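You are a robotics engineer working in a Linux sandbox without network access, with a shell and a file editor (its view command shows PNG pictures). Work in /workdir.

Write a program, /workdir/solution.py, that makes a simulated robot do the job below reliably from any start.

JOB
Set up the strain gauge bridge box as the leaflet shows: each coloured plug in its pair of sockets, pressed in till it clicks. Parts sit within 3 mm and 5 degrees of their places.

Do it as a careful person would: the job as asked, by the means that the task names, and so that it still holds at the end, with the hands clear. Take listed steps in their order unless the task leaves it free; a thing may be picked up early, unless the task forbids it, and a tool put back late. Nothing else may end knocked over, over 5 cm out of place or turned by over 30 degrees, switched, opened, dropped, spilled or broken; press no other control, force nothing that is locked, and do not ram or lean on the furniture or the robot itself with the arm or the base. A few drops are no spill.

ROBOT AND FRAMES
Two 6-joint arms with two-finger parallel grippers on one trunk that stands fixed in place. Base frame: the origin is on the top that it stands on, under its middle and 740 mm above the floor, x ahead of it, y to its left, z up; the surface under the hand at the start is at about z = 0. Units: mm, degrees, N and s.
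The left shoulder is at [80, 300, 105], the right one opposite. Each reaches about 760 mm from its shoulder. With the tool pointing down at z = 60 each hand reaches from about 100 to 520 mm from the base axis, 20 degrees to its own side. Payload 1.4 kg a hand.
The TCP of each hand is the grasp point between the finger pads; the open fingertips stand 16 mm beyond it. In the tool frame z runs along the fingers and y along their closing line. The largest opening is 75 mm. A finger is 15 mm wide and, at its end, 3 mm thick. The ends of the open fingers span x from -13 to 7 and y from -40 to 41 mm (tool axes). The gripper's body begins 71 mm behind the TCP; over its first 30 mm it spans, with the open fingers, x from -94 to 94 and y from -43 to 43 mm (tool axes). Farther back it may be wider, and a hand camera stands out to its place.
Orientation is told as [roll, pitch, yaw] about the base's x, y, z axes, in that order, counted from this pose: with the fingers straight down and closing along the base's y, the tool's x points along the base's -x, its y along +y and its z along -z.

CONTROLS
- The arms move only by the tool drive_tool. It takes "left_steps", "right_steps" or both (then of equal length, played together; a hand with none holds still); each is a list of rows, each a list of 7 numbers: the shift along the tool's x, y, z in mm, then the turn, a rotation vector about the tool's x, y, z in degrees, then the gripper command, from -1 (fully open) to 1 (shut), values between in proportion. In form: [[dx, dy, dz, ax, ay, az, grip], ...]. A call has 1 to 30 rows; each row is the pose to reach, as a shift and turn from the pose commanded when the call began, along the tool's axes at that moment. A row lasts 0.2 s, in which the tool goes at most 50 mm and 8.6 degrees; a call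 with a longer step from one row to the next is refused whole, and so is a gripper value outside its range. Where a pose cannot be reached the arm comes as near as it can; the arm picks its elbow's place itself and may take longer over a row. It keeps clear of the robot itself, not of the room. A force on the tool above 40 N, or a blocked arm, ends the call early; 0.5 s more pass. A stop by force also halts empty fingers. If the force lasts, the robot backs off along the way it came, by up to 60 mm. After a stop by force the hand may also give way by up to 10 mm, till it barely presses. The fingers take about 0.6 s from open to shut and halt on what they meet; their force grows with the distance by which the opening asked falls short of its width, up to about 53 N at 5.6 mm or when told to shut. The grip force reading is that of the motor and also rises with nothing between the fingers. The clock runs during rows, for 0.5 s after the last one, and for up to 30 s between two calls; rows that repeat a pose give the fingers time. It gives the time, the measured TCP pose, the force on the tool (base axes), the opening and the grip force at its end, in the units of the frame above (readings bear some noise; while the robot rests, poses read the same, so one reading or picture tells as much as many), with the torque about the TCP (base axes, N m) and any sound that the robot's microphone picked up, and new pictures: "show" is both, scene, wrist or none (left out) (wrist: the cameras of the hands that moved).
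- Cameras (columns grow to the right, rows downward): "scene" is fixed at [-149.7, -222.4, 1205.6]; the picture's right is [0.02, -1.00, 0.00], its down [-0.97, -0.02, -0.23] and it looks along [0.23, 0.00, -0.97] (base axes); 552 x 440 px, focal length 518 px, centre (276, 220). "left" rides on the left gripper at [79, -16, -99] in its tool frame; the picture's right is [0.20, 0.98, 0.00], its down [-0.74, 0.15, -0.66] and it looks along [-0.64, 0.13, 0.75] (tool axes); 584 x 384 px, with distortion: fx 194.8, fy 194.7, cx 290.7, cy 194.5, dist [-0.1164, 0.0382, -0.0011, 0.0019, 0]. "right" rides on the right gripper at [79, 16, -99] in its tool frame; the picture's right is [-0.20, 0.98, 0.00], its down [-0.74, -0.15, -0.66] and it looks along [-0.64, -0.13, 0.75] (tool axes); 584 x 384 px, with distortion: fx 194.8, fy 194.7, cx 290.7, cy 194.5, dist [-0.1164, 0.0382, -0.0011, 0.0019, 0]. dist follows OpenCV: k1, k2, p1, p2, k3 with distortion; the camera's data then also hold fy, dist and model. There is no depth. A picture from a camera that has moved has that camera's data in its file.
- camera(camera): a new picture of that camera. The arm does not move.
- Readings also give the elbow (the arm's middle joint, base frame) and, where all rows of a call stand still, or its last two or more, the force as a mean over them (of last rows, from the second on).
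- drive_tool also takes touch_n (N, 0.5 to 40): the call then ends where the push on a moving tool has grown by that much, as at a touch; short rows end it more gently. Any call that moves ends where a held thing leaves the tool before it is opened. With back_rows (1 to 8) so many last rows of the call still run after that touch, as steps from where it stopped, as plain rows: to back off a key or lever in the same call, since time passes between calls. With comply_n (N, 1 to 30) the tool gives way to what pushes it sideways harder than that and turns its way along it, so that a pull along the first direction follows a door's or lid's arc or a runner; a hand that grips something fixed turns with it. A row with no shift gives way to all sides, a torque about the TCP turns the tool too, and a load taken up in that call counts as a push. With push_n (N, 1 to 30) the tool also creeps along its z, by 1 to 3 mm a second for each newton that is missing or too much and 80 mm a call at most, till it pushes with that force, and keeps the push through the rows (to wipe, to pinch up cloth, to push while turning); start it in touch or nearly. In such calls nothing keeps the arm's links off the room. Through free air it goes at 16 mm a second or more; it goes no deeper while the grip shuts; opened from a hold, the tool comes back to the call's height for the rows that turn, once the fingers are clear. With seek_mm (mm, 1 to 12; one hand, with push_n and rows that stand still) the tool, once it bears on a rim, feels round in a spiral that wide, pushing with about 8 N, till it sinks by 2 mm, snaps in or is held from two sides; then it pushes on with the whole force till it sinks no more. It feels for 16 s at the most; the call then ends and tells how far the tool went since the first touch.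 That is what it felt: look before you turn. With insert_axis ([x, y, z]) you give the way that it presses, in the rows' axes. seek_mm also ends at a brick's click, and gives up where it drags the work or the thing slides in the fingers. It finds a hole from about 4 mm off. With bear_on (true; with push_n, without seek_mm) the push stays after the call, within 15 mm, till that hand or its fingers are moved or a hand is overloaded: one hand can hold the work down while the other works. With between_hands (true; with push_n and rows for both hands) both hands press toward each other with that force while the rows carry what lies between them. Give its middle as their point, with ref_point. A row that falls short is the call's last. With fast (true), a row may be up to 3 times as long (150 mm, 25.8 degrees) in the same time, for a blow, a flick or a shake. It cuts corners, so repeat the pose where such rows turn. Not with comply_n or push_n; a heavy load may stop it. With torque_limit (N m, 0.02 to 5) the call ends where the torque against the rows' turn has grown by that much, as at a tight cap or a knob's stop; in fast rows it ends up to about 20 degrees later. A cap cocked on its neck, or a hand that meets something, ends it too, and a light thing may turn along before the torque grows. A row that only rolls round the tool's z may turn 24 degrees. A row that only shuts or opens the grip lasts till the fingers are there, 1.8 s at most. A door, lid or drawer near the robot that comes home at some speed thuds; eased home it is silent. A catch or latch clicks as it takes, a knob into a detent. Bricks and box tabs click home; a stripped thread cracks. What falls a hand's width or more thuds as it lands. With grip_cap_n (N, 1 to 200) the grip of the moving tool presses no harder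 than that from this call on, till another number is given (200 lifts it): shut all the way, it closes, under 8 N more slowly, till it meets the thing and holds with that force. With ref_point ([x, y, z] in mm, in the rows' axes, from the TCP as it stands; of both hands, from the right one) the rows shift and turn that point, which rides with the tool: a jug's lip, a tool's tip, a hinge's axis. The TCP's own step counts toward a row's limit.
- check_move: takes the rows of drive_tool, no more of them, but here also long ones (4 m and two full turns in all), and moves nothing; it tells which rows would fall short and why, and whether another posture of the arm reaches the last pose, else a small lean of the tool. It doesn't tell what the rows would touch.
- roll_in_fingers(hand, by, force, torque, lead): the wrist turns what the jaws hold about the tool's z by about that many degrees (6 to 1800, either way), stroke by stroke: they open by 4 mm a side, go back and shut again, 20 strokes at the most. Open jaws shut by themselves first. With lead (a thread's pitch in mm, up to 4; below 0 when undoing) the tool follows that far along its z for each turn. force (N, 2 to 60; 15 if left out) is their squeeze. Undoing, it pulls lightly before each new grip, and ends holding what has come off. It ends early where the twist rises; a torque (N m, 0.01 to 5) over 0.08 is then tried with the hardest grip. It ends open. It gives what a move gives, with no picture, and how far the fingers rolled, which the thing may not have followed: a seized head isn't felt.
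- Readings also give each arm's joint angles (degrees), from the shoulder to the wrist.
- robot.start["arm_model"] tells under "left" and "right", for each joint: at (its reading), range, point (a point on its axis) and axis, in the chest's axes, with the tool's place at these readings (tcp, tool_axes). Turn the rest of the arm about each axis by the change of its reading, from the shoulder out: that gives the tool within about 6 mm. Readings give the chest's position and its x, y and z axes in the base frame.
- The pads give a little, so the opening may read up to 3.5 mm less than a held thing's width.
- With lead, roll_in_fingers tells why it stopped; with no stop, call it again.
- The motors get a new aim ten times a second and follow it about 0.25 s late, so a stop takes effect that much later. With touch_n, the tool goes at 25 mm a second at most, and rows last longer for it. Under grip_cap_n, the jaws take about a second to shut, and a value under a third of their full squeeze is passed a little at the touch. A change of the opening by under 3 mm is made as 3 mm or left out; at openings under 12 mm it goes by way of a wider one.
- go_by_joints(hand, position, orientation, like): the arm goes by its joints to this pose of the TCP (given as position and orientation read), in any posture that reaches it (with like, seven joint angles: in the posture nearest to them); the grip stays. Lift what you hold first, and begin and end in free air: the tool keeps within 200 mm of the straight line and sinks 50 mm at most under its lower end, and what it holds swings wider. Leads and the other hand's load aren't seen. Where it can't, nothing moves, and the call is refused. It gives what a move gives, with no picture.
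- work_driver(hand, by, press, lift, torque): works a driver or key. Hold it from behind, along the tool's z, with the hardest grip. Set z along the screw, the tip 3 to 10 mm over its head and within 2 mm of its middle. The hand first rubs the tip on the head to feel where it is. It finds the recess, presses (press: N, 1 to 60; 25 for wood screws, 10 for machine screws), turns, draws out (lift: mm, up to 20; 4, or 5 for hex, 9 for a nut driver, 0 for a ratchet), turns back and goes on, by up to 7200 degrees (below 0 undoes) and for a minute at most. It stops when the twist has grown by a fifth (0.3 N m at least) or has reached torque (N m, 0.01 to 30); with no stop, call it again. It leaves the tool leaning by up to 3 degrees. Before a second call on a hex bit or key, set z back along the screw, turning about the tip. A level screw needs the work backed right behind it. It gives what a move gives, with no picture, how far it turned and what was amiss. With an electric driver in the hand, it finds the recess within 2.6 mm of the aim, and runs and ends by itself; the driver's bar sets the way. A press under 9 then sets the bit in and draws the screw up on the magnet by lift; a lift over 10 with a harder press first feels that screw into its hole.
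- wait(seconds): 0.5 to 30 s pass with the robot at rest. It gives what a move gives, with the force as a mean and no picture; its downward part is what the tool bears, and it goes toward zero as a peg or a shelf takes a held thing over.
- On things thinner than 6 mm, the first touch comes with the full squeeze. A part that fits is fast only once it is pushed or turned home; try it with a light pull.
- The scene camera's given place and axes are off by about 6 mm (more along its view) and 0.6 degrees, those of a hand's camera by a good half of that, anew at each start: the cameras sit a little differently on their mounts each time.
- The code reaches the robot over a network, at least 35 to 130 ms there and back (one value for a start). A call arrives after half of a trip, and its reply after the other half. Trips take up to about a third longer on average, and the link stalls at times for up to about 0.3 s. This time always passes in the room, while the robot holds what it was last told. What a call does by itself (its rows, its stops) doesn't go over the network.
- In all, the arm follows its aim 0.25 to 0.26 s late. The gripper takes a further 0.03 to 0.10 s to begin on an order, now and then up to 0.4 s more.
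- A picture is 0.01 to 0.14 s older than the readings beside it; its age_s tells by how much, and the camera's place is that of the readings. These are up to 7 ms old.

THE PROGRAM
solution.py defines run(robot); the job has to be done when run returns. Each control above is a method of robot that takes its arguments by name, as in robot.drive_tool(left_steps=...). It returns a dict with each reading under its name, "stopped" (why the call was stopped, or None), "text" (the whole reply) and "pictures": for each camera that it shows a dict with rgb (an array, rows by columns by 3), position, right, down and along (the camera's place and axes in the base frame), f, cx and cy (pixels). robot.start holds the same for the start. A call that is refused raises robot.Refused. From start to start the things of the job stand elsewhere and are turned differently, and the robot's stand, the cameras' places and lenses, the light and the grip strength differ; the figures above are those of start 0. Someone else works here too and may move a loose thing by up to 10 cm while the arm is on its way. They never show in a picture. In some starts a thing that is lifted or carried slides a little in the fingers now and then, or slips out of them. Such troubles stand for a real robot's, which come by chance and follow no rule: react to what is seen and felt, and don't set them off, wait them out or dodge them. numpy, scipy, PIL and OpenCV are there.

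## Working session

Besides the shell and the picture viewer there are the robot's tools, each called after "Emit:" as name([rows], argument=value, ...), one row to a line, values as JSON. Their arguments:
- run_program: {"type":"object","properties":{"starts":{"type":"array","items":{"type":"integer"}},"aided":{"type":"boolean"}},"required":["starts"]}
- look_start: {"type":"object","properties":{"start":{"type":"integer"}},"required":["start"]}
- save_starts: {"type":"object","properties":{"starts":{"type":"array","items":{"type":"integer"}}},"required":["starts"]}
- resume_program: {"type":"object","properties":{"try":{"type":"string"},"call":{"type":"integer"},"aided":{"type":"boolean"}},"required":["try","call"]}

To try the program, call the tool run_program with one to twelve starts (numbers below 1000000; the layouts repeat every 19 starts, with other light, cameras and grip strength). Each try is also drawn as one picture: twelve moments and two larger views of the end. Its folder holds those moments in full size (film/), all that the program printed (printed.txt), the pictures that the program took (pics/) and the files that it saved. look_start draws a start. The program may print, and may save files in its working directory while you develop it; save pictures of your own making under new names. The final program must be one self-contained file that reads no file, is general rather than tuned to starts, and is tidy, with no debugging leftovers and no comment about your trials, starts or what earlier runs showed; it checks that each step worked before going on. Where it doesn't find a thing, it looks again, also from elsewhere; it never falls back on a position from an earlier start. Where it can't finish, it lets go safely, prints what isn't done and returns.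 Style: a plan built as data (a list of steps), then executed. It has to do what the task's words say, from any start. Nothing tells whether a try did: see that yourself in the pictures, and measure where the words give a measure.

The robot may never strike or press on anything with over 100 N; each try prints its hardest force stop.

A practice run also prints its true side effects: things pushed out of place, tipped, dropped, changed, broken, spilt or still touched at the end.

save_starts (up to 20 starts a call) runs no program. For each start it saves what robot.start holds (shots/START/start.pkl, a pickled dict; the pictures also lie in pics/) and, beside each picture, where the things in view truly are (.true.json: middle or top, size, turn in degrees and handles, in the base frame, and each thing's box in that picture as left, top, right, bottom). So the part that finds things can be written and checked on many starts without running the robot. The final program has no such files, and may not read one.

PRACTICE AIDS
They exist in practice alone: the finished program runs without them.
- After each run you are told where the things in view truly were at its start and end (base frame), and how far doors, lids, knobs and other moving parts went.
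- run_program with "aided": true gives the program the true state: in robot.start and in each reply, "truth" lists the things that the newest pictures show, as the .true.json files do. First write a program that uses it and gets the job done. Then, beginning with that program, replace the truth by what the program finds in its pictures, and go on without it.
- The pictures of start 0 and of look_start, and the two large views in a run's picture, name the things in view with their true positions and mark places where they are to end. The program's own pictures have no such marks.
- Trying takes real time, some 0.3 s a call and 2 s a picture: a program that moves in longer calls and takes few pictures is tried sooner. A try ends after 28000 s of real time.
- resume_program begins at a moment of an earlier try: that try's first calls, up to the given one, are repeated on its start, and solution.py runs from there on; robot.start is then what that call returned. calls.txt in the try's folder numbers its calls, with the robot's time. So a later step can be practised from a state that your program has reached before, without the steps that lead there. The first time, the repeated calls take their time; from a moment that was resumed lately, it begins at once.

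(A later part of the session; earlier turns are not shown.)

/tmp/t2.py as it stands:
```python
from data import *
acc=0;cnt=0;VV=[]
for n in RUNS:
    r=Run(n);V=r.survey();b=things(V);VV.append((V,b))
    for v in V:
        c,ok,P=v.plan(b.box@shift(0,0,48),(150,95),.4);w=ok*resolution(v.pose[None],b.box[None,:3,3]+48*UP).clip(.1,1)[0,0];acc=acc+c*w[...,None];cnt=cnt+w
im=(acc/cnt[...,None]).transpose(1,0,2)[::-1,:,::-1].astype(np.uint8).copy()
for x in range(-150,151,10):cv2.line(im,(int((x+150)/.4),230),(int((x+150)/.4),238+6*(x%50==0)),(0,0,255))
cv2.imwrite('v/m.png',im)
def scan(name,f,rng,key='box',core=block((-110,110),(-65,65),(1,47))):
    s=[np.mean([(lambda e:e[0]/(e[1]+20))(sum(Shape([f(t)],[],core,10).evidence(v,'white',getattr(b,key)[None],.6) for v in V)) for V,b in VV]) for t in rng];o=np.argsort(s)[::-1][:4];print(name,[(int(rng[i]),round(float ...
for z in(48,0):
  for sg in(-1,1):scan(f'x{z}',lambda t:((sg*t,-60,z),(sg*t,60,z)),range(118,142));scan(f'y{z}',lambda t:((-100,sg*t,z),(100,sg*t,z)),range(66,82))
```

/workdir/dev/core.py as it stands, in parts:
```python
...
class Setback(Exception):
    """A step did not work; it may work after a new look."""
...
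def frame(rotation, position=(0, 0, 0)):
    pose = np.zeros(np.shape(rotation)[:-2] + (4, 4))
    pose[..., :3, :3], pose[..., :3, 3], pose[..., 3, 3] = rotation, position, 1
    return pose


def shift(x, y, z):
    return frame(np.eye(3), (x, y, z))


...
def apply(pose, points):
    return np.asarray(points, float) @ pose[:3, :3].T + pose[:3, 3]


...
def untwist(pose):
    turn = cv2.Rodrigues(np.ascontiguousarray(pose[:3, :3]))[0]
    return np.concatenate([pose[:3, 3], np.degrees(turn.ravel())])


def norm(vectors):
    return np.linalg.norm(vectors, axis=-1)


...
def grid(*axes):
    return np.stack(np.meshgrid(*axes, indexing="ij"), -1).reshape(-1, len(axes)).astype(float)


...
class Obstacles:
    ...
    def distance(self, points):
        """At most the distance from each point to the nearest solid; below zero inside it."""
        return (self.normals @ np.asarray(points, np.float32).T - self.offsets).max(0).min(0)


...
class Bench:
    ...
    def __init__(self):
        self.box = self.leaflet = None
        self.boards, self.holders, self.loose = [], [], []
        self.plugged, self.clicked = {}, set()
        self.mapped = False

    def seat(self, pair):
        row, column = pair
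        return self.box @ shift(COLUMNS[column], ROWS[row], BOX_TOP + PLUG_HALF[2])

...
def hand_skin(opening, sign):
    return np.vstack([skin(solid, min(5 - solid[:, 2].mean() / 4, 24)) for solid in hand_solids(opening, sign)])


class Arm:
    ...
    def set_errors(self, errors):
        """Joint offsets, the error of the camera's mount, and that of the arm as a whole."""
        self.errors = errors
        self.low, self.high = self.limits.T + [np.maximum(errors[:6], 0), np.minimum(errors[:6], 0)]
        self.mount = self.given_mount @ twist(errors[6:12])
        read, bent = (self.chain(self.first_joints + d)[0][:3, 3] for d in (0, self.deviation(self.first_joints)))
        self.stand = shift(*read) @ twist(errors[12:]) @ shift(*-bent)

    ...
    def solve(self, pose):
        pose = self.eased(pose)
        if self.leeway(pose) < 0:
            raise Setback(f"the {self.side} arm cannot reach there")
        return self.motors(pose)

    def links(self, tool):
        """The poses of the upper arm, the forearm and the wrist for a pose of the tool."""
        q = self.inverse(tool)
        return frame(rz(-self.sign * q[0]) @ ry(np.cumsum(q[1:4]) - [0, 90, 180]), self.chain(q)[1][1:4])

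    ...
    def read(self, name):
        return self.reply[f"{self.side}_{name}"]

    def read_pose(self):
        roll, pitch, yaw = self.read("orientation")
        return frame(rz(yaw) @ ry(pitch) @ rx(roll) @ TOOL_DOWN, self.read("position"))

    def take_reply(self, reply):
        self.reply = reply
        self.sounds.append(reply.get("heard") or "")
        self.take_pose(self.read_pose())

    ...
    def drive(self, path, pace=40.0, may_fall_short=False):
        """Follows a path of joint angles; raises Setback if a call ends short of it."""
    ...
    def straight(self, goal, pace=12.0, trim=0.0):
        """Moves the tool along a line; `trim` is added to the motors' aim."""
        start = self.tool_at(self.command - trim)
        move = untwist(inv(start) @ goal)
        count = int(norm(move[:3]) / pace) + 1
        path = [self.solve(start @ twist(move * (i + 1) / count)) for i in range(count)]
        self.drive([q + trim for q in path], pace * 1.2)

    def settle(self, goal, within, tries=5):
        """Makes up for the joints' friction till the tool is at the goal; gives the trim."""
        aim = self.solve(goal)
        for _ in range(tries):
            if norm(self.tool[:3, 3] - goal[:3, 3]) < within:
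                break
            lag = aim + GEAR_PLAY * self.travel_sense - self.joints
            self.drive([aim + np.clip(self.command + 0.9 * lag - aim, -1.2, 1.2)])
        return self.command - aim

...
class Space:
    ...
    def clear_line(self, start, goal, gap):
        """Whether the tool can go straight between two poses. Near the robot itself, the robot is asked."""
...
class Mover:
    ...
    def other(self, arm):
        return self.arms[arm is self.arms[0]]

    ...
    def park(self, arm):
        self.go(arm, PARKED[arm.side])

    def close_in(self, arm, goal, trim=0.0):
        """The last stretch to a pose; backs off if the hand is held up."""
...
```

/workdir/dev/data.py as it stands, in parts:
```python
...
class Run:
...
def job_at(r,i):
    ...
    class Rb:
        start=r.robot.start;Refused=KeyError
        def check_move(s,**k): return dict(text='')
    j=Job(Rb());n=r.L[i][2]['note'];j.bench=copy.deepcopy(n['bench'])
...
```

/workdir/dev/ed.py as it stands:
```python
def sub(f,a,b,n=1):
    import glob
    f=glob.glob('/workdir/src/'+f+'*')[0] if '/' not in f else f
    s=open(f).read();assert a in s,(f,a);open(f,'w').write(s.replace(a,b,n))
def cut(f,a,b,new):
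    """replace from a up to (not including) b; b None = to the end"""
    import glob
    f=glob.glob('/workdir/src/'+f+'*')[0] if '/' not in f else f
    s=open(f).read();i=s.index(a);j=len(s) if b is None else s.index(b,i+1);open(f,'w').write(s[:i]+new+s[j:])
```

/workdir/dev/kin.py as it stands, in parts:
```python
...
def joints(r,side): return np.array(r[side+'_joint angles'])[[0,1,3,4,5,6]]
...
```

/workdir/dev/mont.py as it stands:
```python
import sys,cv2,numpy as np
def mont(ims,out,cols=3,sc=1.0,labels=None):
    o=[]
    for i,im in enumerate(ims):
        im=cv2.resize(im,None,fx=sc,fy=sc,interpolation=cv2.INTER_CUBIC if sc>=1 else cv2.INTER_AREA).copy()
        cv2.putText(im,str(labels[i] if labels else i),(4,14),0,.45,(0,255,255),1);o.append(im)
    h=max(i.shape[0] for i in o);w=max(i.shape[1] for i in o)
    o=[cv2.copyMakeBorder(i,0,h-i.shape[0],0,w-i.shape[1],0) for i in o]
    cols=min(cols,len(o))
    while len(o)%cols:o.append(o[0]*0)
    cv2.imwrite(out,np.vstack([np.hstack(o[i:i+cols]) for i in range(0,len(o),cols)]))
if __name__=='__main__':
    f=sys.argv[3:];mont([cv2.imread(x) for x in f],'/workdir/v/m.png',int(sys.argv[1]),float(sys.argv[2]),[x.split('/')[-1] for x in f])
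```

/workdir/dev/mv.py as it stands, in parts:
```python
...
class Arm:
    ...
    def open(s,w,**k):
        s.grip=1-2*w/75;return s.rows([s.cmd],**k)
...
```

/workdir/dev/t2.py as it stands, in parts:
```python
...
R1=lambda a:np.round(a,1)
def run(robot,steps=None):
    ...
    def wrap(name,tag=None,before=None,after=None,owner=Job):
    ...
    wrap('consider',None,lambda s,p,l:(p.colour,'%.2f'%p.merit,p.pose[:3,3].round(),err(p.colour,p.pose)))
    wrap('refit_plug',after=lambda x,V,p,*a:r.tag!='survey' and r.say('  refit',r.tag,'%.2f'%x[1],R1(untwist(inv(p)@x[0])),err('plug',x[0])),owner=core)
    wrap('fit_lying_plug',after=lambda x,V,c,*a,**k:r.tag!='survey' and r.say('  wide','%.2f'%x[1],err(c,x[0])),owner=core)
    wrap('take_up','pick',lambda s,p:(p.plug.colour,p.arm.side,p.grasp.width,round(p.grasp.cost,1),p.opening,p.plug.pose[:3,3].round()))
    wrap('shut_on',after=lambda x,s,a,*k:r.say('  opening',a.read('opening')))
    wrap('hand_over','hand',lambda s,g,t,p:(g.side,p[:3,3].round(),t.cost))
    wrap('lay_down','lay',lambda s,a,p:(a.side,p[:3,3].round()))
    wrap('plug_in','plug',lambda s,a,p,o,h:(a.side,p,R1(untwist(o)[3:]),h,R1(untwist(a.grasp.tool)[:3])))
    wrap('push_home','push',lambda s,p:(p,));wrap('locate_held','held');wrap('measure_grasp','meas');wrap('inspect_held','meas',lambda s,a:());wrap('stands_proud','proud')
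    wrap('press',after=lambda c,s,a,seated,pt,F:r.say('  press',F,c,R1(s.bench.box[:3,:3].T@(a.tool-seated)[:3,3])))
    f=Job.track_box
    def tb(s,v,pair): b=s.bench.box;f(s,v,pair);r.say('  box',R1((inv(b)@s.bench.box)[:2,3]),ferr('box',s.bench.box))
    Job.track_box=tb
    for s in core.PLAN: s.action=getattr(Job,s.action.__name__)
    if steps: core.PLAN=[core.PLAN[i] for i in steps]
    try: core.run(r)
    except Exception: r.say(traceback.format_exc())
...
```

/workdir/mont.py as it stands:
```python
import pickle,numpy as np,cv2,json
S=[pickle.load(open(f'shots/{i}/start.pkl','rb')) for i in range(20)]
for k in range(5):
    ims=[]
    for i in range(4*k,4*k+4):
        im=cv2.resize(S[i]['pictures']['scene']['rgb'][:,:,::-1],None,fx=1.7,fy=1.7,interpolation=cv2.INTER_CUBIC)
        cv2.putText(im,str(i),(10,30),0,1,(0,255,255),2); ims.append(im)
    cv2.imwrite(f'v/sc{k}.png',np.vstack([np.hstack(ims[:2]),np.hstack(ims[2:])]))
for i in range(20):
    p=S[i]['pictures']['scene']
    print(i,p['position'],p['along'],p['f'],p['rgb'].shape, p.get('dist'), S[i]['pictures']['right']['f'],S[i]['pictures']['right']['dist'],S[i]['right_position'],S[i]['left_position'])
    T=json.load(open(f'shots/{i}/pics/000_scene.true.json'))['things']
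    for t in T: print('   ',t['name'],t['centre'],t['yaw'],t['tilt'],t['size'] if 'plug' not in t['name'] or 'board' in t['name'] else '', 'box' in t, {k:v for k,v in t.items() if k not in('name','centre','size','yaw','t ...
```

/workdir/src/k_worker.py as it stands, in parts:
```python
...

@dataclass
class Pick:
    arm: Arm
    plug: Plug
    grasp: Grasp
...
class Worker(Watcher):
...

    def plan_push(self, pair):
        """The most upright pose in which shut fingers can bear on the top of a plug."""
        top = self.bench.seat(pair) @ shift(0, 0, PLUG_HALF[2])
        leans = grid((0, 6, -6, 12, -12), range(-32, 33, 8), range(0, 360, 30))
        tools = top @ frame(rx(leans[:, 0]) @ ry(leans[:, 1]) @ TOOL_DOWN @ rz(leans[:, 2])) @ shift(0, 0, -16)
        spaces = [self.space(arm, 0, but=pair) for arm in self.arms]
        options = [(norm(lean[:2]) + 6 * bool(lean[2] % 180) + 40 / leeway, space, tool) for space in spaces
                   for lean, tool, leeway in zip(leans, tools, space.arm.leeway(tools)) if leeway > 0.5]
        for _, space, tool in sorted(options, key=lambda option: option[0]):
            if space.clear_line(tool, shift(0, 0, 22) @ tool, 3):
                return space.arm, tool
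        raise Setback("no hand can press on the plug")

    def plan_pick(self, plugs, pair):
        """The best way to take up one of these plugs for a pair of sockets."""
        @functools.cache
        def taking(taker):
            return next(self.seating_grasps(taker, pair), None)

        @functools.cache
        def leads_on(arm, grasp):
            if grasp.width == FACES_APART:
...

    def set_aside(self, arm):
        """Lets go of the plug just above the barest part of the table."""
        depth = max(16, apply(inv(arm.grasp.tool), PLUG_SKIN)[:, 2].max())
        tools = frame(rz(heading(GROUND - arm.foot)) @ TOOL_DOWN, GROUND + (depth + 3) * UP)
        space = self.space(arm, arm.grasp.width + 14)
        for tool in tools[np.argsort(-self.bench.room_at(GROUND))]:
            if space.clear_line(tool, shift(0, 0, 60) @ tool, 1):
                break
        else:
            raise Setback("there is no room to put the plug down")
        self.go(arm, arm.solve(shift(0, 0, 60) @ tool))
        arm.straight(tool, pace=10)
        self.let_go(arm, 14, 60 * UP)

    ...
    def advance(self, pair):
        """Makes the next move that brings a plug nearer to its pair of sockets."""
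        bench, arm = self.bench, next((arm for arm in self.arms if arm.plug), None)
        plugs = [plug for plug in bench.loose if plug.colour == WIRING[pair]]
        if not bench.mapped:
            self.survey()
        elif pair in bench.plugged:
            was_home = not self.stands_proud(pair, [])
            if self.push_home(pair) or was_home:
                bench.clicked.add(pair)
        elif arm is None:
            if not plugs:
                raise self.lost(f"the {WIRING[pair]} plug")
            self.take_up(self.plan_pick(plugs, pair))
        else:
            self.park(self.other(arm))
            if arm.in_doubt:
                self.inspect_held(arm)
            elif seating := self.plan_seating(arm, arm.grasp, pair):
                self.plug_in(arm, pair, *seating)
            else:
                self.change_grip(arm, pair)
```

```bash
cd /workdir; cp -r src /tmp/src_024; cat > /tmp/e.py <<'E'
from ed import *
sub('c_','''    def settle(self, goal, within, tries=5):
        """Makes up for the joints' friction till the tool is at the goal; gives the trim."""''','''    def settle(self, goal, within, tries=5, most=1.2):
        """Trims each motor's aim by up to `most` against friction till the tool is at the goal; gives the trim."""''')
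sub('c_','''-1.2, 1.2)])''','''-most, most)], pace=12)''')
cut('k_','    def plan_push(self, pair):','    def plan_pick(','''    def plan_touch(self, spot, leans, but=None):
        """An arm and its most upright pose with the shut fingertips at a spot, or None."""
        tools = spot @ frame(rx(leans[:, 0]) @ ry(leans[:, 1]) @ TOOL_DOWN @ rz(leans[:, 2])) @ shift(0, 0, -16)
        spaces = [self.space(arm, 0, but=but) for arm in self.arms]
        options = [(norm(lean[:2]) + 6 * bool(lean[2] % 180) + 40 / leeway, space, tool) for space in spaces
                   for lean, tool, leeway in zip(leans, tools, space.arm.leeway(tools)) if leeway > 0.5]
        for _, space, tool in sorted(options, key=lambda option: option[0]):
            if space.clear_line(tool, shift(0, 0, 22) @ tool, 3):
                return space.arm, tool
        return None

    def plan_push(self, pair):
        """An arm and the pose in which it can bear on the top of a plug."""
        leans = grid((0, 6, -6, 12, -12), range(-32, 33, 8), range(0, 360, 30))
        if touch := self.plan_touch(self.bench.seat(pair) @ shift(0, 0, PLUG_HALF[2]), leans, but=pair):
            return touch
        raise Setback("no hand can press on the plug")

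    def plan_nudge(self):
        """If free sockets are too near an arm's foot: an arm, its pose before the box, and how far to slide that."""
        bench = self.bench
        radius = min(norm((bench.seat(pair)[:3, 3] - arm.foot)[:2])
                     for pair in WIRING if pair not in bench.plugged for arm in self.arms)
        stroke = min(LEAST_RADIUS + 10 - radius, MOST_NUDGE - bench.nudged)
        leans = grid((0, 10, -10), range(-50, 51, 10), range(0, 360, 30))
        touch = stroke > 10 and self.plan_touch(bench.box @ shift(0, BOX[0, 1] - NUDGE_RUN_UP - 4, 34), leans)
        return touch and (*touch, stroke)

''')
sub('k_','''

@dataclass
class Pick:''','''# How near its foot an arm can still plug in, and how far the box may be slid to make that room.
LEAST_RADIUS, MOST_NUDGE, NUDGE_RUN_UP = 110.0, 38.0, 9.0


@dataclass
class Pick:''')
sub('k_','''    def set_aside(self, arm):''','''    def nudge_box(self, arm, tool, stroke):
        """Slides the box back with the shut fingers."""
        bench, goal = self.bench, shift(*(NUDGE_RUN_UP + stroke) * self.bench.box[:3, 1]) @ tool
        self.park(self.other(arm))
        arm.opening = 0
        self.go(arm, arm.solve(shift(0, 0, 22) @ tool))
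        bench.nudged += stroke
        self.close_in(arm, tool, arm.settle(shift(0, 0, 22) @ tool, 1.5))
        arm.straight(goal, pace=4)
        arm.settle(goal, 4, tries=6, most=15)
        arm.drive([arm.solve(tool)], pace=8)
        self.park(arm)
        bench.mapped = False

    def set_aside(self, arm):''')
sub('k_','''        elif arm is None:
            if not plugs:''','''        elif arm is None and (nudge := self.plan_nudge()):
            self.nudge_box(*nudge)
        elif arm is None:
            if not plugs:''')
sub('b_','''        self.mapped = False
''','''        self.mapped, self.nudged = False, 0.0
''')
E
PYTHONPATH=dev python3 /tmp/e.py; sed -n 1,14p src/k_worker.py
python3 - <<'E'
s=open('/workdir/dev/t2.py').read()
s=s.replace("    wrap('push_home'","    wrap('nudge_box','nudge',lambda s,a,t,k:(a.side,R1(untwist(inv(s.bench.box)@t@frame(TOOL_DOWN))),k))\n    wrap('push_home'",1)
open('/workdir/dev/t2.py','w').write(s)
E
cat dev/calls.py; grep -n "robot's body" runs/024_start4*/trace.txt | cut -c1-330
```

```text
# ---------------------------------------------------------------- handling plugs

LAYING_DOWN_COST = 7.0
# Berth from other things, how much wider than the plug the fingers open, and what that costs.
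PICK_MARGINS = [(6, 16, 0), (3, 12, 2), (1.5, 9, 5), (0, 7, 9)]
SEARCH_OFFSETS = [(0, 0), (2.5, 0), (-2.5, 0), (0, 2.2), (0, -2.2)]
# How near its foot an arm can still plug in, and how far the box may be slid to make that room.
LEAST_RADIUS, MOST_NUDGE, NUDGE_RUN_UP = 110.0, 38.0, 9.0


@dataclass
class Pick:
    arm: Arm
    plug: Plug
from data import *
r=Run(sys.argv[1]);side=sys.argv[2];a=r.A[side]
a.set_errors([r.L[i][2]['view']['errors'] for i in r.cams if r.L[i][2]['view']['side']==side][-1])
for i in range(int(sys.argv[3]),int(sys.argv[4])+1):
    n,k,x=r.L[i]
    if side+'_position' in x:
        a.take_reply(x);rows=k.get(side+'_steps')
        print(i,n[:5],rows and (len(rows),np.round(rows[-1],1)),a.tool[:3,3].round(1),a.tool[:3,2].round(2),'F',np.round(x[side+'_contact_force']),x[side+'_opening'],a.joints.round(),x.get('stopped') or '',[v for k,v in x.items() if 'reach' in k] or '')
    else: print(i,n)
runs/024_start40/trace.txt:259:[630 953s] PRINT plug white into gain 3: the right arm stopped: row 3 (row 3: the arm would meet the robot's body; short by 10.0 mm and 0.0 degrees)
runs/024_start41/trace.txt:76:[211 361s] PRINT plug white into gain 1: the left arm stopped: row 3 (row 3: the arm would meet the robot's body; short by 10.0 mm and 0.0 degrees)
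runs/024_start41/trace.txt:228:[556 757s] PRINT plug red into shunt 3: the right arm stopped: row 3 (row 3: the arm would meet the robot's body; short by 6.0 mm and 0.0 degrees)
runs/024_start47/trace.txt:81:[235 404s] PRINT plug white into gain 1: the right arm stopped: row 1 (row 1: the arm would meet the robot's body; short by 7.0 mm and 0.0 degrees)
runs/024_start47/trace.txt:268:[678 939s] PRINT plug white into gain 3: the right arm stopped: row 2 (row 2: the arm would meet the robot's body; short by 10.0 mm and 0.0 degrees)
```

```bash
cd /workdir; cat > /tmp/a.py <<'E'
from data import *
for run,i,side in(('024_start40',630,'right'),('024_start41',211,'left'),('024_start41',556,'right'),('024_start47',235,'right'),('024_start47',678,'right')):
    r=Run(run);a=r.A[side];a.set_errors([r.L[k][2]['view']['errors'] for k in r.cams if r.L[k][2]['view']['side']==side][-1])
    print(run,a.errors[:6])
    for k in range(i-9,i+1):
        n,kw,x=r.L[k]
        if n=='check_move': print('  ',k,x['text'][:200].replace('\n',' '))
        elif side+'_position' in x and k>i-5:
            a.take_reply(x);read=a.read_pose();H=hand_skin(round(a.read('opening')),a.sign);hand=apply(read,H)
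            d=UPPER_ARM_CORE.distance(apply(inv(a.links(read)[0]),hand));e=STAND_OBSTACLES.distance(hand)
            print('  ',k,n[:5],read[:3,3].round(),a.joints.round(),a.read('opening'),'ua %.0f'%d.min(),H[d.argmin()].round(),'st %.0f'%e.min(),H[e.argmin()].round(),hand[e.argmin()].round(),'!' if any('reach' in k for k in x) else '')
E
./py /tmp/a.py
```

```text
024_start40 [-0.    0.11 -0.5   0.48 -1.14  1.07]
   623 every row is in reach
   624 every row is in reach
   625 every row is in reach
   626 drive [ 205. -254.  122.] [ 30. -21. 122.  79.  91. -47.] 62.1 ua 55 [ 88.  34. -89.] st 61 [ 10.  46. -19.] [ 159. -253.  141.] 
   627 drive [ 182. -272.   71.] [ 32. -30. 139.  71.  90. -62.] 62.1 ua 16 [ 10.  46. -19.] st 29 [-42.  52. -33.] [ 127. -233.  104.] 
   629 drive [ 181. -273.   57.] [ 31. -30. 142.  68.  90. -62.] 62.1 ua 11 [ 12.  53. -41.] st 26 [-39.  55. -48.] [ 124. -237.  105.] !
   630 go_by [ 181. -273.   57.] [ 31. -30. 142.  68.  90. -62.] 62.1 ua 11 [ 12.  53. -41.] st 26 [-39.  55. -48.] [ 124. -237.  105.] 
024_start41 [ 0.    0.67 -0.19  2.77  1.46  1.65]
   202 every row is in reach
   207 drive [  74. -152.   59.] [82. 40. 66. 70. 88. 78.] 50.2 ua 165 [ -12.   32. -215.] st 25 [ -8. -25.  16.] [  80. -179.   45.] 
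   208 drive [  73. -152.   55.] [82. 41. 66. 70. 88. 78.] 50.2 ua 165 [ -12.   32. -215.] st 21 [ -8. -25.  16.] [  78. -179.   41.] 
   210 drive [  72. -153.   42.] [82. 41. 68. 67. 88. 78.] 50.2 ua 170 [ -12.   32. -215.] st 16 [-11. -29.  10.] [  80. -184.   34.] !
   211 go_by [  72. -153.   42.] [82. 41. 68. 67. 88. 78.] 50.2 ua 171 [ -12.   32. -215.] st 16 [-11. -29.  10.] [  81. -184.   34.] 
024_start41 [ 0.    0.51 -0.28 -0.81  0.56  0.35]
   547 right hand would fall short: row 1 (row 1: the arm would meet the robot's body; short by 22.0 mm and 1.0 degrees; no clear posture reaches the last pose from here; it does with the tool turned by [-2.
   548 right hand would fall short: row 1 (row 1: the arm would meet the robot's body; short by 18.0 mm and 1.0 degrees; no clear posture reaches the last pose from here; it does with the tool turned by [-2.
   549 right hand would fall short: row 1 (row 1: the arm would meet the robot's body; short by 20.0 mm and 1.0 degrees; no clear posture reaches the last pose from here; it does with the tool turned by [-2.
   550 every row is in reach
   551 every row is in reach
   552 every row is in reach
   553 drive [ 172. -330.   79.] [-38. -33. 139.  72.  86.  46.] 41.0 ua 16 [ 10. -35. -19.] st 29 [ 11. -42. -33.] [ 127. -325.  109.] 
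   555 drive [ 172. -331.   58.] [-38. -34. 144.  67.  85.  46.] 41.0 ua 10 [ 12. -43. -41.] st 24 [ 13. -44. -48.] [ 122. -324.  102.] !
   556 go_by [ 172. -330.   58.] [-38. -34. 144.  67.  86.  46.] 41.0 ua 10 [ 12. -43. -41.] st 24 [ 13. -44. -48.] [ 122. -324.  102.] 
024_start47 [ 0.   -0.01 -0.69 -0.02 -0.24  3.25]
   229 every row is in reach
   230 right hand would fall short: row 1 (row 1: the arm would meet the robot's body; short by 8.0 mm and 0.0 degrees; another posture of the arm reaches the last pose)
   231 right hand would fall short: row 1 (row 1: the arm would meet the robot's body; short by 6.0 mm and 0.0 degrees; another posture of the arm reaches the last pose)
   232 drive [ 161. -328.   72.] [-43. -24. 138.  74.  83.  40.] 50.1 ua 10 [ 10. -40. -19.] st 20 [ 10. -43. -26.] [ 118. -328.   99.] 
   234 drive [ 161. -328.   70.] [-43. -24. 139.  74.  83.  40.] 50.1 ua 9 [ 10. -40. -19.] st 20 [-16. -46. -33.] [ 118. -354.  100.] !
   235 go_by [ 161. -327.   70.] [-43. -24. 139.  74.  83.  40.] 50.1 ua 9 [ 10. -40. -19.] st 20 [ 10. -43. -26.] [ 118. -327.   98.] 
024_start47 [ 0.   -0.01 -0.69 -0.02 -0.24  3.25]
   672 every row is in reach
   673 every row is in reach
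   674 every row is in reach
   675 drive [ 164. -325.   68.] [-47. -15. 137.  74.  78.  33.] 50.3 ua 13 [  9. -36. -12.] st 21 [  2. -46. -33.] [ 119. -340.   99.] 
   677 drive [ 162. -321.   62.] [-47. -15. 139.  73.  77.  34.] 50.3 ua 9 [ 10. -40. -19.] st 19 [ 11. -46. -33.] [ 117. -328.   96.] !
   678 go_by [ 162. -321.   62.] [-47. -15. 139.  73.  77.  34.] 50.3 ua 9 [ 10. -40. -19.] st 19 [ 11. -46. -33.] [ 117. -329.   96.] 
```

```bash
cd /workdir; python3 dev/sum.py 024 | cut -c1-900 | head -24; for s in 43 47 48; do echo == $s; grep -E "plug_in|press|push_home" runs/024_start$s/trace.txt | cut -c1-150 | head -48; done
```

```text
024_start40 cal3.8/3.3 S11@102 bla:lN <<105 the black plug is not where it was>> S11@160 bla:lNH>! blu:rW>! yel:lNH>! whi:lNH>! bla:lW>! gre:lNH>! red:rW>! ora:rW>! bla:rN_ bla:lNH>! red:rN_ red:lNH>! whi:rL <<630 the arm would meet the robot's body; short by 10.0 mm and 0.0 degrees)>> whi:rL_ whi:lNH>! <<950 The bridge box is set up.>> sim 1118 real 1743 cpu 140 bla0.63 

024_start41 cal3.4/2.8 S11@94 bla:rW>! blu:rW>! yel:lNH>! whi:lN <<211 the arm would meet the robot's body; short by 10.0 mm and 0.0 degrees)>> whi:lNH>! bla:rN_ bla:lNH>! gre:rN_ gre:lNH>! red:rW>! ora:rW>! bla:rN_ bla:lNH>! red:rN <<556 the arm would meet the robot's body; short by 6.0 mm and 0.0 degrees)>> red:rN_ red:lNH>! whi:rL_ whi:lNH>! <<742 The bridge box is set up.>> sim 985 real 1599 cpu 127 

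024_start42 cal5.2/3.8 S11@97 bla:lW>-(push@134)! blu:rW>! yel:lNH>! whi:lNH>! bla:lNH>! gre:lNH>! red:rW>! ora:rW>! bla:rNH>! red:rN_ red:lN_ red:lNH>! whi:rN_ whi:lNH>! <<714 The bridge box is set up.>> sim 924 real 1514 cpu 96 

024_start43 cal2.5/2.7 S11@96 bla:rW>x@120! blu:rW>x@157! yel:lNH>! whi:lNH>! bla:lNH>! gre:lN <<317 the box is not where it was>> S6@356 gre:lN_ gre:lNH>! red:rW>! ora:rW>! bla:rN_ bla:lNH>! red:lLH>! whi:rN_ whi:lNH>! <<727 The bridge box is set up.>> sim 996 real 1630 cpu 131 whi0.47 

024_start46 cal3.9/3.1 S11@105 bla:lW>-(push@136)! blu:rW>! yel:lNH>x@224! whi:rN <<249 the held thing left the tool; the commanded pose is now the measured one>> S8@297 whi:rN_ whi:lNH>! bla:rN <<426 the box is not where it was>> S7@468 bla:rNH>! gre:rNH>-(push@571)! red:rW>x@606x@614! ora:rW>! bla:rNH>! red:rN_ red:lNH>! whi:lNH>! <<846 The bridge box is set up.>> sim 1262 real 1991 cpu 186 bla0.65 

024_start47 cal2.6/2.3 S11@106 bla:lNH>! blu:rW>! yel:lNH>! whi:rN <<235 the arm would meet the robot's body; short by 7.0 mm and 0.0 degrees)>> whi:rN_ whi:lNH>! bla:lW>x@343x@354x@364x@372x@380 <<381 the plug may have slid in the fingers>>(INSPECT@383)>-(push@415)! gre:rNH>-(push@481)! red:rW>! ora:rW>! bla:rNH>! red:rN_ red:lNH>! whi:rN <<678 the arm would meet the robot's body; short by 10.0 mm and 0.0 degrees)>> whi:rN_ whi:lNH>! <<804 The bridge box is set up.>> sim 1074 real 1809 cpu 122 

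024_start48 cal4.8/3.6 S11@98 bla:lW>! blu:rW>! yel:lN <<159 the yellow plug has moved>> yel:lN <<164 the yellow plug has moved>> yel:lNH>! whi:lNH>! bla:rNH>! gre:rNH>x@349x@358-(push@378)! red:rW>! ora:rW>x@435! bla:rN_ bla:lNH>! red:rNH>x@567x@578-(push@600)! whi:rN_ whi:lNH>! <<695 The bridge box is set up.>> sim 1057 real 1740 cpu 116 

024_start55 cal2.2/2.9 S11@95 bla:rW>! blu:rW>! yel:rN_ yel:lNH>! whi:lNH>! bla:rNH>x@360x@371x@382x@389x@397 <<398 the plug may have slid in the fingers>>(INSPECT@400)>-(push@429)! gre:lNH>! red:rW>! ora:rW>! bla:rNH>! red:rN_ red:lNH>! whi:rN_ whi:rN_ whi:lN_ whi:lN_ whi:lN_ whi:lN_ <<1022 no grip leads to the sockets>> whi:lN_ whi:lN_ whi:lN_ whi:lN_ whi:lN_ whi:lN_ <<1372 no grip leads to the sockets>> whi:lN_ whi:lN_ whi:lN_ whi:lN_ whi:lN_ whi:lN_ <<1730 no grip leads to the sockets>> whi:lN_ whi:lN_ whi:lN_ whi:lN_ whi:lN_ whi:lN_ <<2094 no grip leads to the sockets>> whi:rN_ whi:lN_ whi:lN_ whi:rN_ whi:lN_ whi:lN_ <<2434 no grip leads to the sockets>> whi:lN_ whi:lN_ whi:lN_ whi:lN_ whi:lN_ whi:lN_ <<2809 no grip leads to the sockets>> whi:rN <<2844 the arm would meet the robot's body; short by 7.0 mm and 0.0 degrees)>> whi:lN_ whi:lN_ whi:lN_ whi:lN_ whi:lN_ whi:lN_ <<3225 no gr

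== 43
[107 226s] plug_in right (1, 'bridge') [0. 0. 0.] 52 [ 0.1  0.  16.4]
[120 239s]   press [5, 11] False [-1.2  0.1 10.9]
[126 245s]   press [5, 11] False [-2.9  0.   5.2]
[128 247s]   press [15, 19, 23, 27] True [-2.7 -0.5 -1.5]
[144 266s] plug_in right (1, 'dummy') [0. 0. 0.] 52 [ 0.3  0.  15.7]
[157 279s]   press [5, 11] False [ 0.4  1.  11.7]
[164 286s]   press [5, 11] False [-0.4 -0.5  4.2]
[166 288s]   press [15, 19, 23, 27] True [-0.  -0.8 -2.5]
[206 333s] plug_in right (1, 'shunt') [0. 0. 0.] 52 [ 0.8 -0.  15.1]
[216 346s]   press [5, 11] False [ 1.3 -0.6  6.2]
[219 349s]   press [15, 19, 23, 27] True [ 1.4 -1.2 -1. ]
[247 385s] plug_in right (1, 'gain') [0. 0. 0.] 52 [ 1.4 -0.  16.2]
[261 401s]   press [5, 11] False [ 0.6 -0.9  6.4]
[264 404s]   press [15, 19, 23, 27] True [ 1.1 -1.  -0.3]
[296 452s] plug_in right (2, 'bridge') [0. 0. 0.] 52 [-0.5  0.  15.6]
[308 465s]   press [5, 11] False [ 1.8 -1.2  4.8]
[311 468s]   press [15, 19, 23, 27] True [ 2.9 -2.7 -2.7]
[405 640s] plug_in right (2, 'dummy') [0. 0. 0.] 52 [-0.7  0.  16. ]
[414 650s]   press [5, 11] False [ 1.7 -0.9  4.4]
[416 652s]   press [15, 19, 23, 27] True [ 1.9 -2.  -1.9]
[431 668s] plug_in right (2, 'shunt') [0. 0. 0.] 52 [-0.5 -0.  15. ]
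[440 678s]   press [5, 11] False [ 1.2 -0.4  5.1]
[443 681s]   press [15, 19, 23, 27] True [ 1.5 -1.1 -1.5]
[460 701s] plug_in right (2, 'gain') [0. 0. 0.] 52 [-1.1 -0.  18.2]
[473 716s]   press [5, 11] False [-0.9 -0.5  4.8]
[476 719s]   press [15, 19, 23, 27] True [-1.4 -1.  -2. ]
[581 793s] plug_in right (3, 'bridge') [0. 0. 0.] 52 [ 0.6  0.  15.9]
[590 803s]   press [5, 11] False [ 1.6 -0.8  4.6]
[592 806s]   press [15, 19, 23, 27] True [ 2.2 -1.9 -1.2]
[624 853s] plug_in right (3, 'shunt') [0. 0. 0.] 52 [ 7.8 -0.  14.1]
[633 864s]   press [5, 11] False [1.7 1.4 4.9]
[636 868s]   press [15, 19, 23, 27] True [ 2.6  1.7 -2. ]
[698 945s] plug_in right (3, 'gain') [0. 0. 0.] 52 [-0.9 -0.  16.8]
[707 956s]   press [5, 11] False [ 1.4 -0.7  5.2]
[710 959s]   press [15, 19, 23, 27] True [ 2.  -1.2 -1.2]
== 47
[138 281s] plug_in right (1, 'bridge') [  0.  -0. 180.] 52 [ 0.8 -0.  17.3]
[147 292s]   press [5, 11] False [-0.9  0.2  4.9]
[149 294s]   press [15, 19, 23, 27] True [-1.1  0.2 -1.2]
[162 310s] plug_in right (1, 'dummy') [  0.  -0. 180.] 52 [-0.9  0.  16.6]
[172 324s]   press [5, 11] False [-1.2 -0.3  5.6]
[174 326s]   press [15, 19, 23, 27] True [-1.1 -0.4 -0.7]
[209 374s] plug_in right (1, 'shunt') [0. 0. 0.] 52 [ 0.8 -0.  15. ]
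[222 388s]   press [5, 11] False [ 1.3 -1.5  4.5]
[225 392s]   press [15, 19, 23, 27] True [ 2.3 -2.2 -2.2]
[306 479s] plug_in right (1, 'gain') [0. 0. 0.] 52 [ 0.5 -0.  15.7]
[315 489s]   press [5, 11] False [ 0.7 -0.4  4.8]
[317 492s]   press [15, 19, 23, 27] True [ 0.8 -0.7 -1.4]
[333 511s] plug_in left (2, 'bridge') [0. 0. 0.] 52 [-0.4  0.  16.6]
[343 522s]   press [5, 11] False [ 0.2 -0.2 13.2]
[354 534s]   press [5, 11] False [-0.8 -1.3 13.3]
[364 543s]   press [5, 11] False [-0.3 -0.4 13.3]
[372 551s]   press [5, 11] False [-0.2 -0.7 13.3]
[380 559s]   press [5, 11] False [-0.  -0.6 13. ]
[390 578s] plug_in left (2, 'bridge') [4. 0. 0.] 52 [ 0.8  0.  16.1]
[403 592s]   press [5, 11] False [ 0.3 -1.   5.6]
[407 596s]   press [15, 19, 23, 27] False [-0.5 -2.2  0.8]
[415 613s] push_home (2, 'bridge')
[426 632s]   press [6, 14, 20, 25, 29, 33] True [-1.4 -0.8 -1. ]
[459 672s] plug_in left (2, 'dummy') [  0.   -6.3 179.9] 52 [ 1.6  0.  15.9]
[469 686s]   press [5, 11] False [-0.4 -1.   5.8]
[473 691s]   press [15, 19, 23, 27] False [-1.6 -2.7 -0.2]
[481 705s] push_home (2, 'dummy')
[490 721s]   press [6, 14, 20, 25, 29, 33] True [-1.7 -0.3 -1.3]
[502 737s] plug_in right (2, 'shunt') [0. 0. 0.] 52 [-1.4  0.  15. ]
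[514 750s]   press [5, 11] False [ 0.7 -0.4  5.6]
[516 752s]   press [15, 19, 23, 27] True [ 1.3 -1.4  0.1]
[533 771s] plug_in right (2, 'gain') [0. 0. 0.] 52 [ 5.  0. 14.]
[542 782s]   press [5, 11] False [ 1.6 -0.6  5.6]
[546 786s]   press [15, 19, 23, 27] True [ 2.  -3.  -4.5]
[577 825s] plug_in left (3, 'bridge') [  0.  -0. 180.] 52 [ 0.5 -0.  15.7]
[586 836s]   press [5, 11] False [-0.2 -0.7  6.1]
[589 839s]   press [15, 19, 23, 27] True [ 0.1 -1.1 -0.9]
[657 913s] plug_in right (3, 'shunt') [0. 0. 0.] 52 [ 0.6 -0.  16. ]
[666 925s]   press [5, 11] False [ 1.5 -0.6  5.4]
[668 927s]   press [15, 19, 23, 27] True [ 1.9 -0.9 -0.9]
[771 1016s] plug_in right (3, 'gain') [0. 0. 0.] 52 [ 1.   0.  17.3]
[781 1028s]   press [5, 11] False [ 0.9 -1.1  5.3]
[784 1031s]   press [15, 19, 23, 27] True [ 1.3 -1.2 -2.5]
== 48
[110 252s] plug_in left (1, 'bridge') [0. 0. 0.] 52 [-1.  -0.  15.9]
[120 264s]   press [5, 11] False [ 0.6 -0.5  3. ]
[122 266s]   press [15, 19, 23, 27] True [ 1.2 -0.8 -3.5]
[136 284s] plug_in right (1, 'dummy') [  0.  -0. 180.] 52 [ 0.5  0.  16.3]
[150 302s]   press [5, 11] False [-0.6  0.1  5.2]
[153 305s]   press [15, 19, 23, 27] True [-0.7  0.  -1.1]
[194 372s] plug_in right (1, 'shunt') [0. 0. 0.] 52 [-1.1 -0.  15.8]
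[204 383s]   press [5, 11] False [-0.7  0.2  5. ]
[206 385s]   press [15, 19, 23, 27] True [-0.8 -0.3 -0.7]
[241 437s] plug_in right (1, 'gain') [0. 0. 0.] 52 [ 0.7 -0.  17.2]
[254 452s]   press [5, 11] False [ 0.5 -0.3  6. ]
[257 455s]   press [15, 19, 23, 27] True [ 0.8 -1.3 -2.5]
[290 502s] plug_in left (2, 'bridge') [  0.  -0. 180.] 52 [-0.4 -0.  16.6]
[302 516s]   press [5, 11] False [ 0.7 -0.   4.2]
[305 520s]   press [15, 19, 23, 27] True [ 1.  -0.6 -3. ]
[338 564s] plug_in left (2, 'dummy') [  0.  -12.6 179.6] 52 [-0.3  0.  14.6]
[349 579s]   press [5, 11] False [ 1.2 -0.8 12.7]
[358 588s]   press [5, 11] False [-0.1 -2.1 12.8]
[366 597s]   press [5, 11] False [ 0.3 -1.5  8.3]
[370 602s]   press [15, 19, 23, 27] False [ 0.  -2.4  2.1]
[378 617s] push_home (2, 'dummy')
[389 635s]   press [6, 14, 20, 25, 29, 33] True [-1.2  3.5 -0.4]
[401 651s] plug_in right (2, 'shunt') [  0.  -0. 180.] 52 [-0.8  0.  16.8]
[411 665s]   press [5, 11] False [-1.3  0.2  4.7]
[412 666s]   press [15, 19, 23, 27] True [-1.1  0.1 -0.3]
[426 681s] plug_in right (2, 'gain') [0. 0. 0.] 52 [ 4.7  0.  14.1]
[435 693s]   press [5, 11] False [ 0.5 -0.9 11.7]
[445 702s]   press [5, 11] False [0.2 0.3 6.4]
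[448 706s]   press [15, 19, 23, 27] True [ 0.7 -0.9 -2. ]
[513 798s] plug_in right (3, 'bridge') [  0.  -0. 180.] 52 [ 2.6 -0.  15.4]
[522 810s]   press [5, 11] False [-0.3  0.2  4.9]
[525 814s]   press [15, 19, 23, 27] True [-0.6 -0.4 -1.4]
[558 855s] plug_in left (3, 'shunt') [  0.  -12.6 179.6] 52 [ 2.2 -0.  16.5]
[567 869s]   press [5, 11] False [ 2.4 -1.  13.3]
[578 880s]   press [5, 11] False [ 0.7 -1.2 12.9]
[589 892s]   press [5, 11] False [ 0.4 -1.1  8.4]
[593 897s]   press [15, 19, 23, 27] False [ 0.2 -3.   1.4]
[600 909s] push_home (3, 'shunt')
[609 925s]   press [6, 14, 20, 25, 29, 33] True [-0.7  2.2 -0.4]
[665 1004s] plug_in right (3, 'gain') [0. 0. 0.] 52 [-0.7  0.  16.3]
[674 1015s]   press [5, 11] False [ 1.3 -0.8  6.9]
[677 1018s]   press [15, 19, 23, 27] True [ 2.2 -1.7 -2.7]
```

```bash
cd /workdir; ./tr 024_start47 322 404 | cut -c1-170; echo; ./tr 024_start55 345 425 | cut -c1-170
```

```text
[323 502s]   seek white 1.22 [0.7 0.5 0.1]
[323 502s]   refit pick 0.86 [1.2 0.2 0.2 0.1 0.1 0.1] err [-0.1 -0.4 -0.8] tilt 0 yaw 0
[326 504s]   refit pick 0.89 [ 0.2 -0.2  0.1  0.1  0.1  0.3] err [-0.3 -0.2 -0.9] tilt 0 yaw 1
[331 509s]   opening 15.1
[333 511s]   refit held 0.56 [ 0.1 -0.3 -0.2  0.   0.9  0.1] err [ 0.4  0.2 -0.6] tilt 2 yaw 0
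[333 511s] plug_in left (2, 'bridge') [0. 0. 0.] 52 [-0.4  0.  16.6]
[335 514s]   refit held 0.60 [ 0.3  0.  -0.3 -0.1  0.6  0.2] err [ 0.1 -0.9 -0.2] tilt -1 yaw 0
[335 514s]   seek white 1.56 [0.6 0.7 0.1]
[335 514s]   box [ 0.6 -0.6] [ 0.1  0.4 -0. ]
[337 516s]   refit held 0.59 [ 0.3 -0.2 -0.3  0.1  0.5  0.1] err [ 0.6 -0.4  0.3] tilt -1 yaw 1
[337 516s]   box [0.  0.5] [ 0.2  0.9 -0. ]
[343 522s]   press [5, 11] False [ 0.2 -0.2 13.2]
[345 524s]   refit held 0.57 [ 0.4 -0.1 -0.3  0.   0.7  0.1] err [-0.3 -0.8 -0.8] tilt -1 yaw -0
[345 524s]   box [ 1.2 -0.1] [ 1.4  0.8 -0. ]
[354 534s]   press [5, 11] False [-0.8 -1.3 13.3]
[356 535s]   refit held 0.59 [ 0.2 -0.2 -0.4  0.   0.9  0.1] err [ 0.1 -0.4 -1.1] tilt -1 yaw -0
[356 535s]   box [-0.2 -0.1] [ 1.1  0.7 -0. ]
[364 543s]   press [5, 11] False [-0.3 -0.4 13.3]
[366 545s]   refit held 0.55 [ 0.4 -0.2 -0.4  0.   0.5  0. ] err [-1.1  0.3 -0.3] tilt -0 yaw -0
[366 545s]   box [-0.2 -1.2] [ 1.  -0.4 -0. ]
[372 551s]   press [5, 11] False [-0.2 -0.7 13.3]
[374 553s]   refit held 0.60 [ 0.4 -0.2 -0.4  0.1  0.7  0.1] err [ 0.1 -0.8 -0.3] tilt -0 yaw -0
[374 553s]   box [-0.1  0.9] [ 0.9  0.5 -0. ]
[380 559s]   press [5, 11] False [-0.  -0.6 13. ]
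[381 561s] PRINT plug black into bridge 2: the plug may have slid in the fingers
[383 563s] inspect_held
[388 572s]   refit meas 0.73 [-0.8 -0.2  0.3  0.  -0.2 -0. ] err [ 1.1  1.1 -1.2] tilt -1 yaw -1
[390 578s] plug_in left (2, 'bridge') [4. 0. 0.] 52 [ 0.8  0.  16.1]
[392 581s]   refit held 0.57 [ 0.4 -0.2 -0.1  0.  -0.7  0.3] err [ 0.7  0.1 -0.6] tilt 0 yaw -0
[392 581s]   seek white 1.49 [ 1.   0.3 -0.1]
[392 581s]   box [-0.2 -0.3] [ 0.7  0.1 -0. ]
[394 583s]   refit held 0.57 [ 0.8 -0.3 -0.1  0.1  0.7  0.1] err [ 0.4 -0.8 -0.9] tilt -0 yaw 0
[394 583s]   box [-0.1  0.4] [ 0.6  0.5 -0. ]
[403 592s]   press [5, 11] False [ 0.3 -1.   5.6]

[345 456s]   refit meas 0.66 [-0.6  0.6  0.6  0.  -1.1  0.1] err [-0.8 -0.6 -0.4] tilt 1 yaw -1
[346 461s] plug_in left (2, 'bridge') [  0.   -6.3 179.9] 52 [ 2.1 -0.  16.7]
[349 466s]   refit held 0.38 [-0.5  0.5  0.1  0.1 -0.8  0.2] err [-0.1  1.7 -0. ] tilt -2 yaw 0
[349 466s]   seek white 1.33 [1.9 2.2 0.7]
[349 466s]   box [-0.3  0.7] [1.7 1.8 0.4]
[351 468s]   refit held 0.51 [-0.7  0.8 -0.3 -0.1  0.5  0.2] err [ 0.5  1.4 -0.1] tilt -0 yaw 1
[351 468s]   box [ 0.2 -0.1] [2.  1.7 0.4]
[360 477s]   press [5, 11] False [ 0.5  0.2 13.2]
[362 478s]   refit held 0.59 [-0.6  0.5 -0.1 -0.  -0.2  0.1] err [ 0.9 -0.3 -0.6] tilt -1 yaw 0
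[362 478s]   box [ 1.5 -1.4] [3.4 0.4 0.4]
[371 487s]   press [5, 11] False [ 1.   0.  13.4]
[373 489s]   refit held 0.61 [-0.8  0.8 -0.3 -0.   0.3  0.1] err [ 1.1  0.2 -0. ] tilt -0 yaw 0
[373 489s]   box [-1.3  0.5] [2.1 0.9 0.4]
[382 498s]   press [5, 11] False [-2.4 -0.3 13. ]
[384 500s]   refit held 0.58 [-0.9  0.7 -0.4 -0.1  0.4  0.1] err [ 1.8  0.1 -0.5] tilt -0 yaw -1
[384 500s]   box [ 1.5 -0.9] [3.7 0.  0.4]
[389 505s]   press [5, 11] False [ 0.1  0.6 13.2]
[391 507s]   refit held 0.58 [-0.7  0.7 -0.2  0.1  0.4  0.2] err [ 1.8  0.2 -0.9] tilt -1 yaw 0
[391 507s]   box [-0.3 -0.1] [ 3.3 -0.1  0.4]
[397 514s]   press [5, 11] False [ 0.9  0.1 12.9]
[398 516s] PRINT plug black into bridge 2: the plug may have slid in the fingers
[400 518s] inspect_held
[405 528s]   refit meas 0.62 [ 0.2  0.9 -0.   0.   2.3  0.1] err [-1.1 -1.8 -0.4] tilt -0 yaw 0
[407 535s] plug_in left (2, 'bridge') [  0.  -12.6 179.6] 52 [ 1.2  0.  16.7]
[409 539s]   refit held 0.32 [-0.7  0.7  0.1  0.1 -0.7  0.1] err [0.7 2.2 0.2] tilt 0 yaw 0
[409 539s]   seek white 1.34 [2.  3.5 0.8]
[409 539s]   box [-1.5  3. ] [1.8 2.9 0.4]
[411 541s]   refit held 0.52 [-0.8  0.7 -0.   0.  -1.1  0.2] err [ 2.1 -0.2 -0.5] tilt 0 yaw -0
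[411 541s]   box [ 0.7 -2.3] [2.5 0.6 0.4]
[417 548s]   press [5, 11] False [-1.2 -0.7  8.9]
[421 553s]   press [15, 19, 23, 27] False [-2.6 -1.6  2.9]
```

```bash
cd /workdir; grep -E "plug_in|push_home" runs/02[134]_*/trace.txt | grep -vE "\[ *-?0\. +-?0\. +-?(0|180)\.\]" | cut -c6-150
```

```text
021_start0/trace.txt:[1073 2282s] push_home (2, 'dummy')
021_start7/trace.txt:[445 808s] plug_in left (2, 'bridge') [  0.   -6.3 179.9] 28 [ 5.8  0.  17.7]
021_start7/trace.txt:[469 838s] push_home (2, 'bridge')
021_start7/trace.txt:[841 1478s] push_home (3, 'bridge')
023_start36/trace.txt:[464 592s] plug_in left (2, 'bridge') [  0.  -12.6 179.6] 52 [ 2.4 -0.  16.2]
023_start36/trace.txt:[487 624s] push_home (2, 'bridge')
023_start36/trace.txt:[1164 1388s] push_home (3, 'gain')
023_start6/trace.txt:[110 254s] plug_in left (1, 'bridge') [4. 0. 0.] 52 [-0.2  0.  15.8]
023_start6/trace.txt:[130 281s] push_home (1, 'bridge')
024_start42/trace.txt:[110 247s] plug_in left (1, 'bridge') [8. 0. 0.] 52 [ 0.3  0.  15.9]
024_start42/trace.txt:[134 277s] push_home (1, 'bridge')
024_start46/trace.txt:[115 260s] plug_in left (1, 'bridge') [8. 0. 0.] 52 [-0.4 -0.  16.3]
024_start46/trace.txt:[136 288s] push_home (1, 'bridge')
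024_start46/trace.txt:[549 874s] plug_in left (2, 'dummy') [  0.   -6.3 179.9] 52 [ 2.3 -0.  15.6]
024_start46/trace.txt:[571 907s] push_home (2, 'dummy')
024_start47/trace.txt:[390 578s] plug_in left (2, 'bridge') [4. 0. 0.] 52 [ 0.8  0.  16.1]
024_start47/trace.txt:[415 613s] push_home (2, 'bridge')
024_start47/trace.txt:[459 672s] plug_in left (2, 'dummy') [  0.   -6.3 179.9] 52 [ 1.6  0.  15.9]
024_start47/trace.txt:[481 705s] push_home (2, 'dummy')
024_start48/trace.txt:[338 564s] plug_in left (2, 'dummy') [  0.  -12.6 179.6] 52 [-0.3  0.  14.6]
024_start48/trace.txt:[378 617s] push_home (2, 'dummy')
024_start48/trace.txt:[558 855s] plug_in left (3, 'shunt') [  0.  -12.6 179.6] 52 [ 2.2 -0.  16.5]
024_start48/trace.txt:[600 909s] push_home (3, 'shunt')
024_start55/trace.txt:[346 461s] plug_in left (2, 'bridge') [  0.   -6.3 179.9] 52 [ 2.1 -0.  16.7]
024_start55/trace.txt:[407 535s] plug_in left (2, 'bridge') [  0.  -12.6 179.6] 52 [ 1.2  0.  16.7]
024_start55/trace.txt:[429 566s] push_home (2, 'bridge')
```

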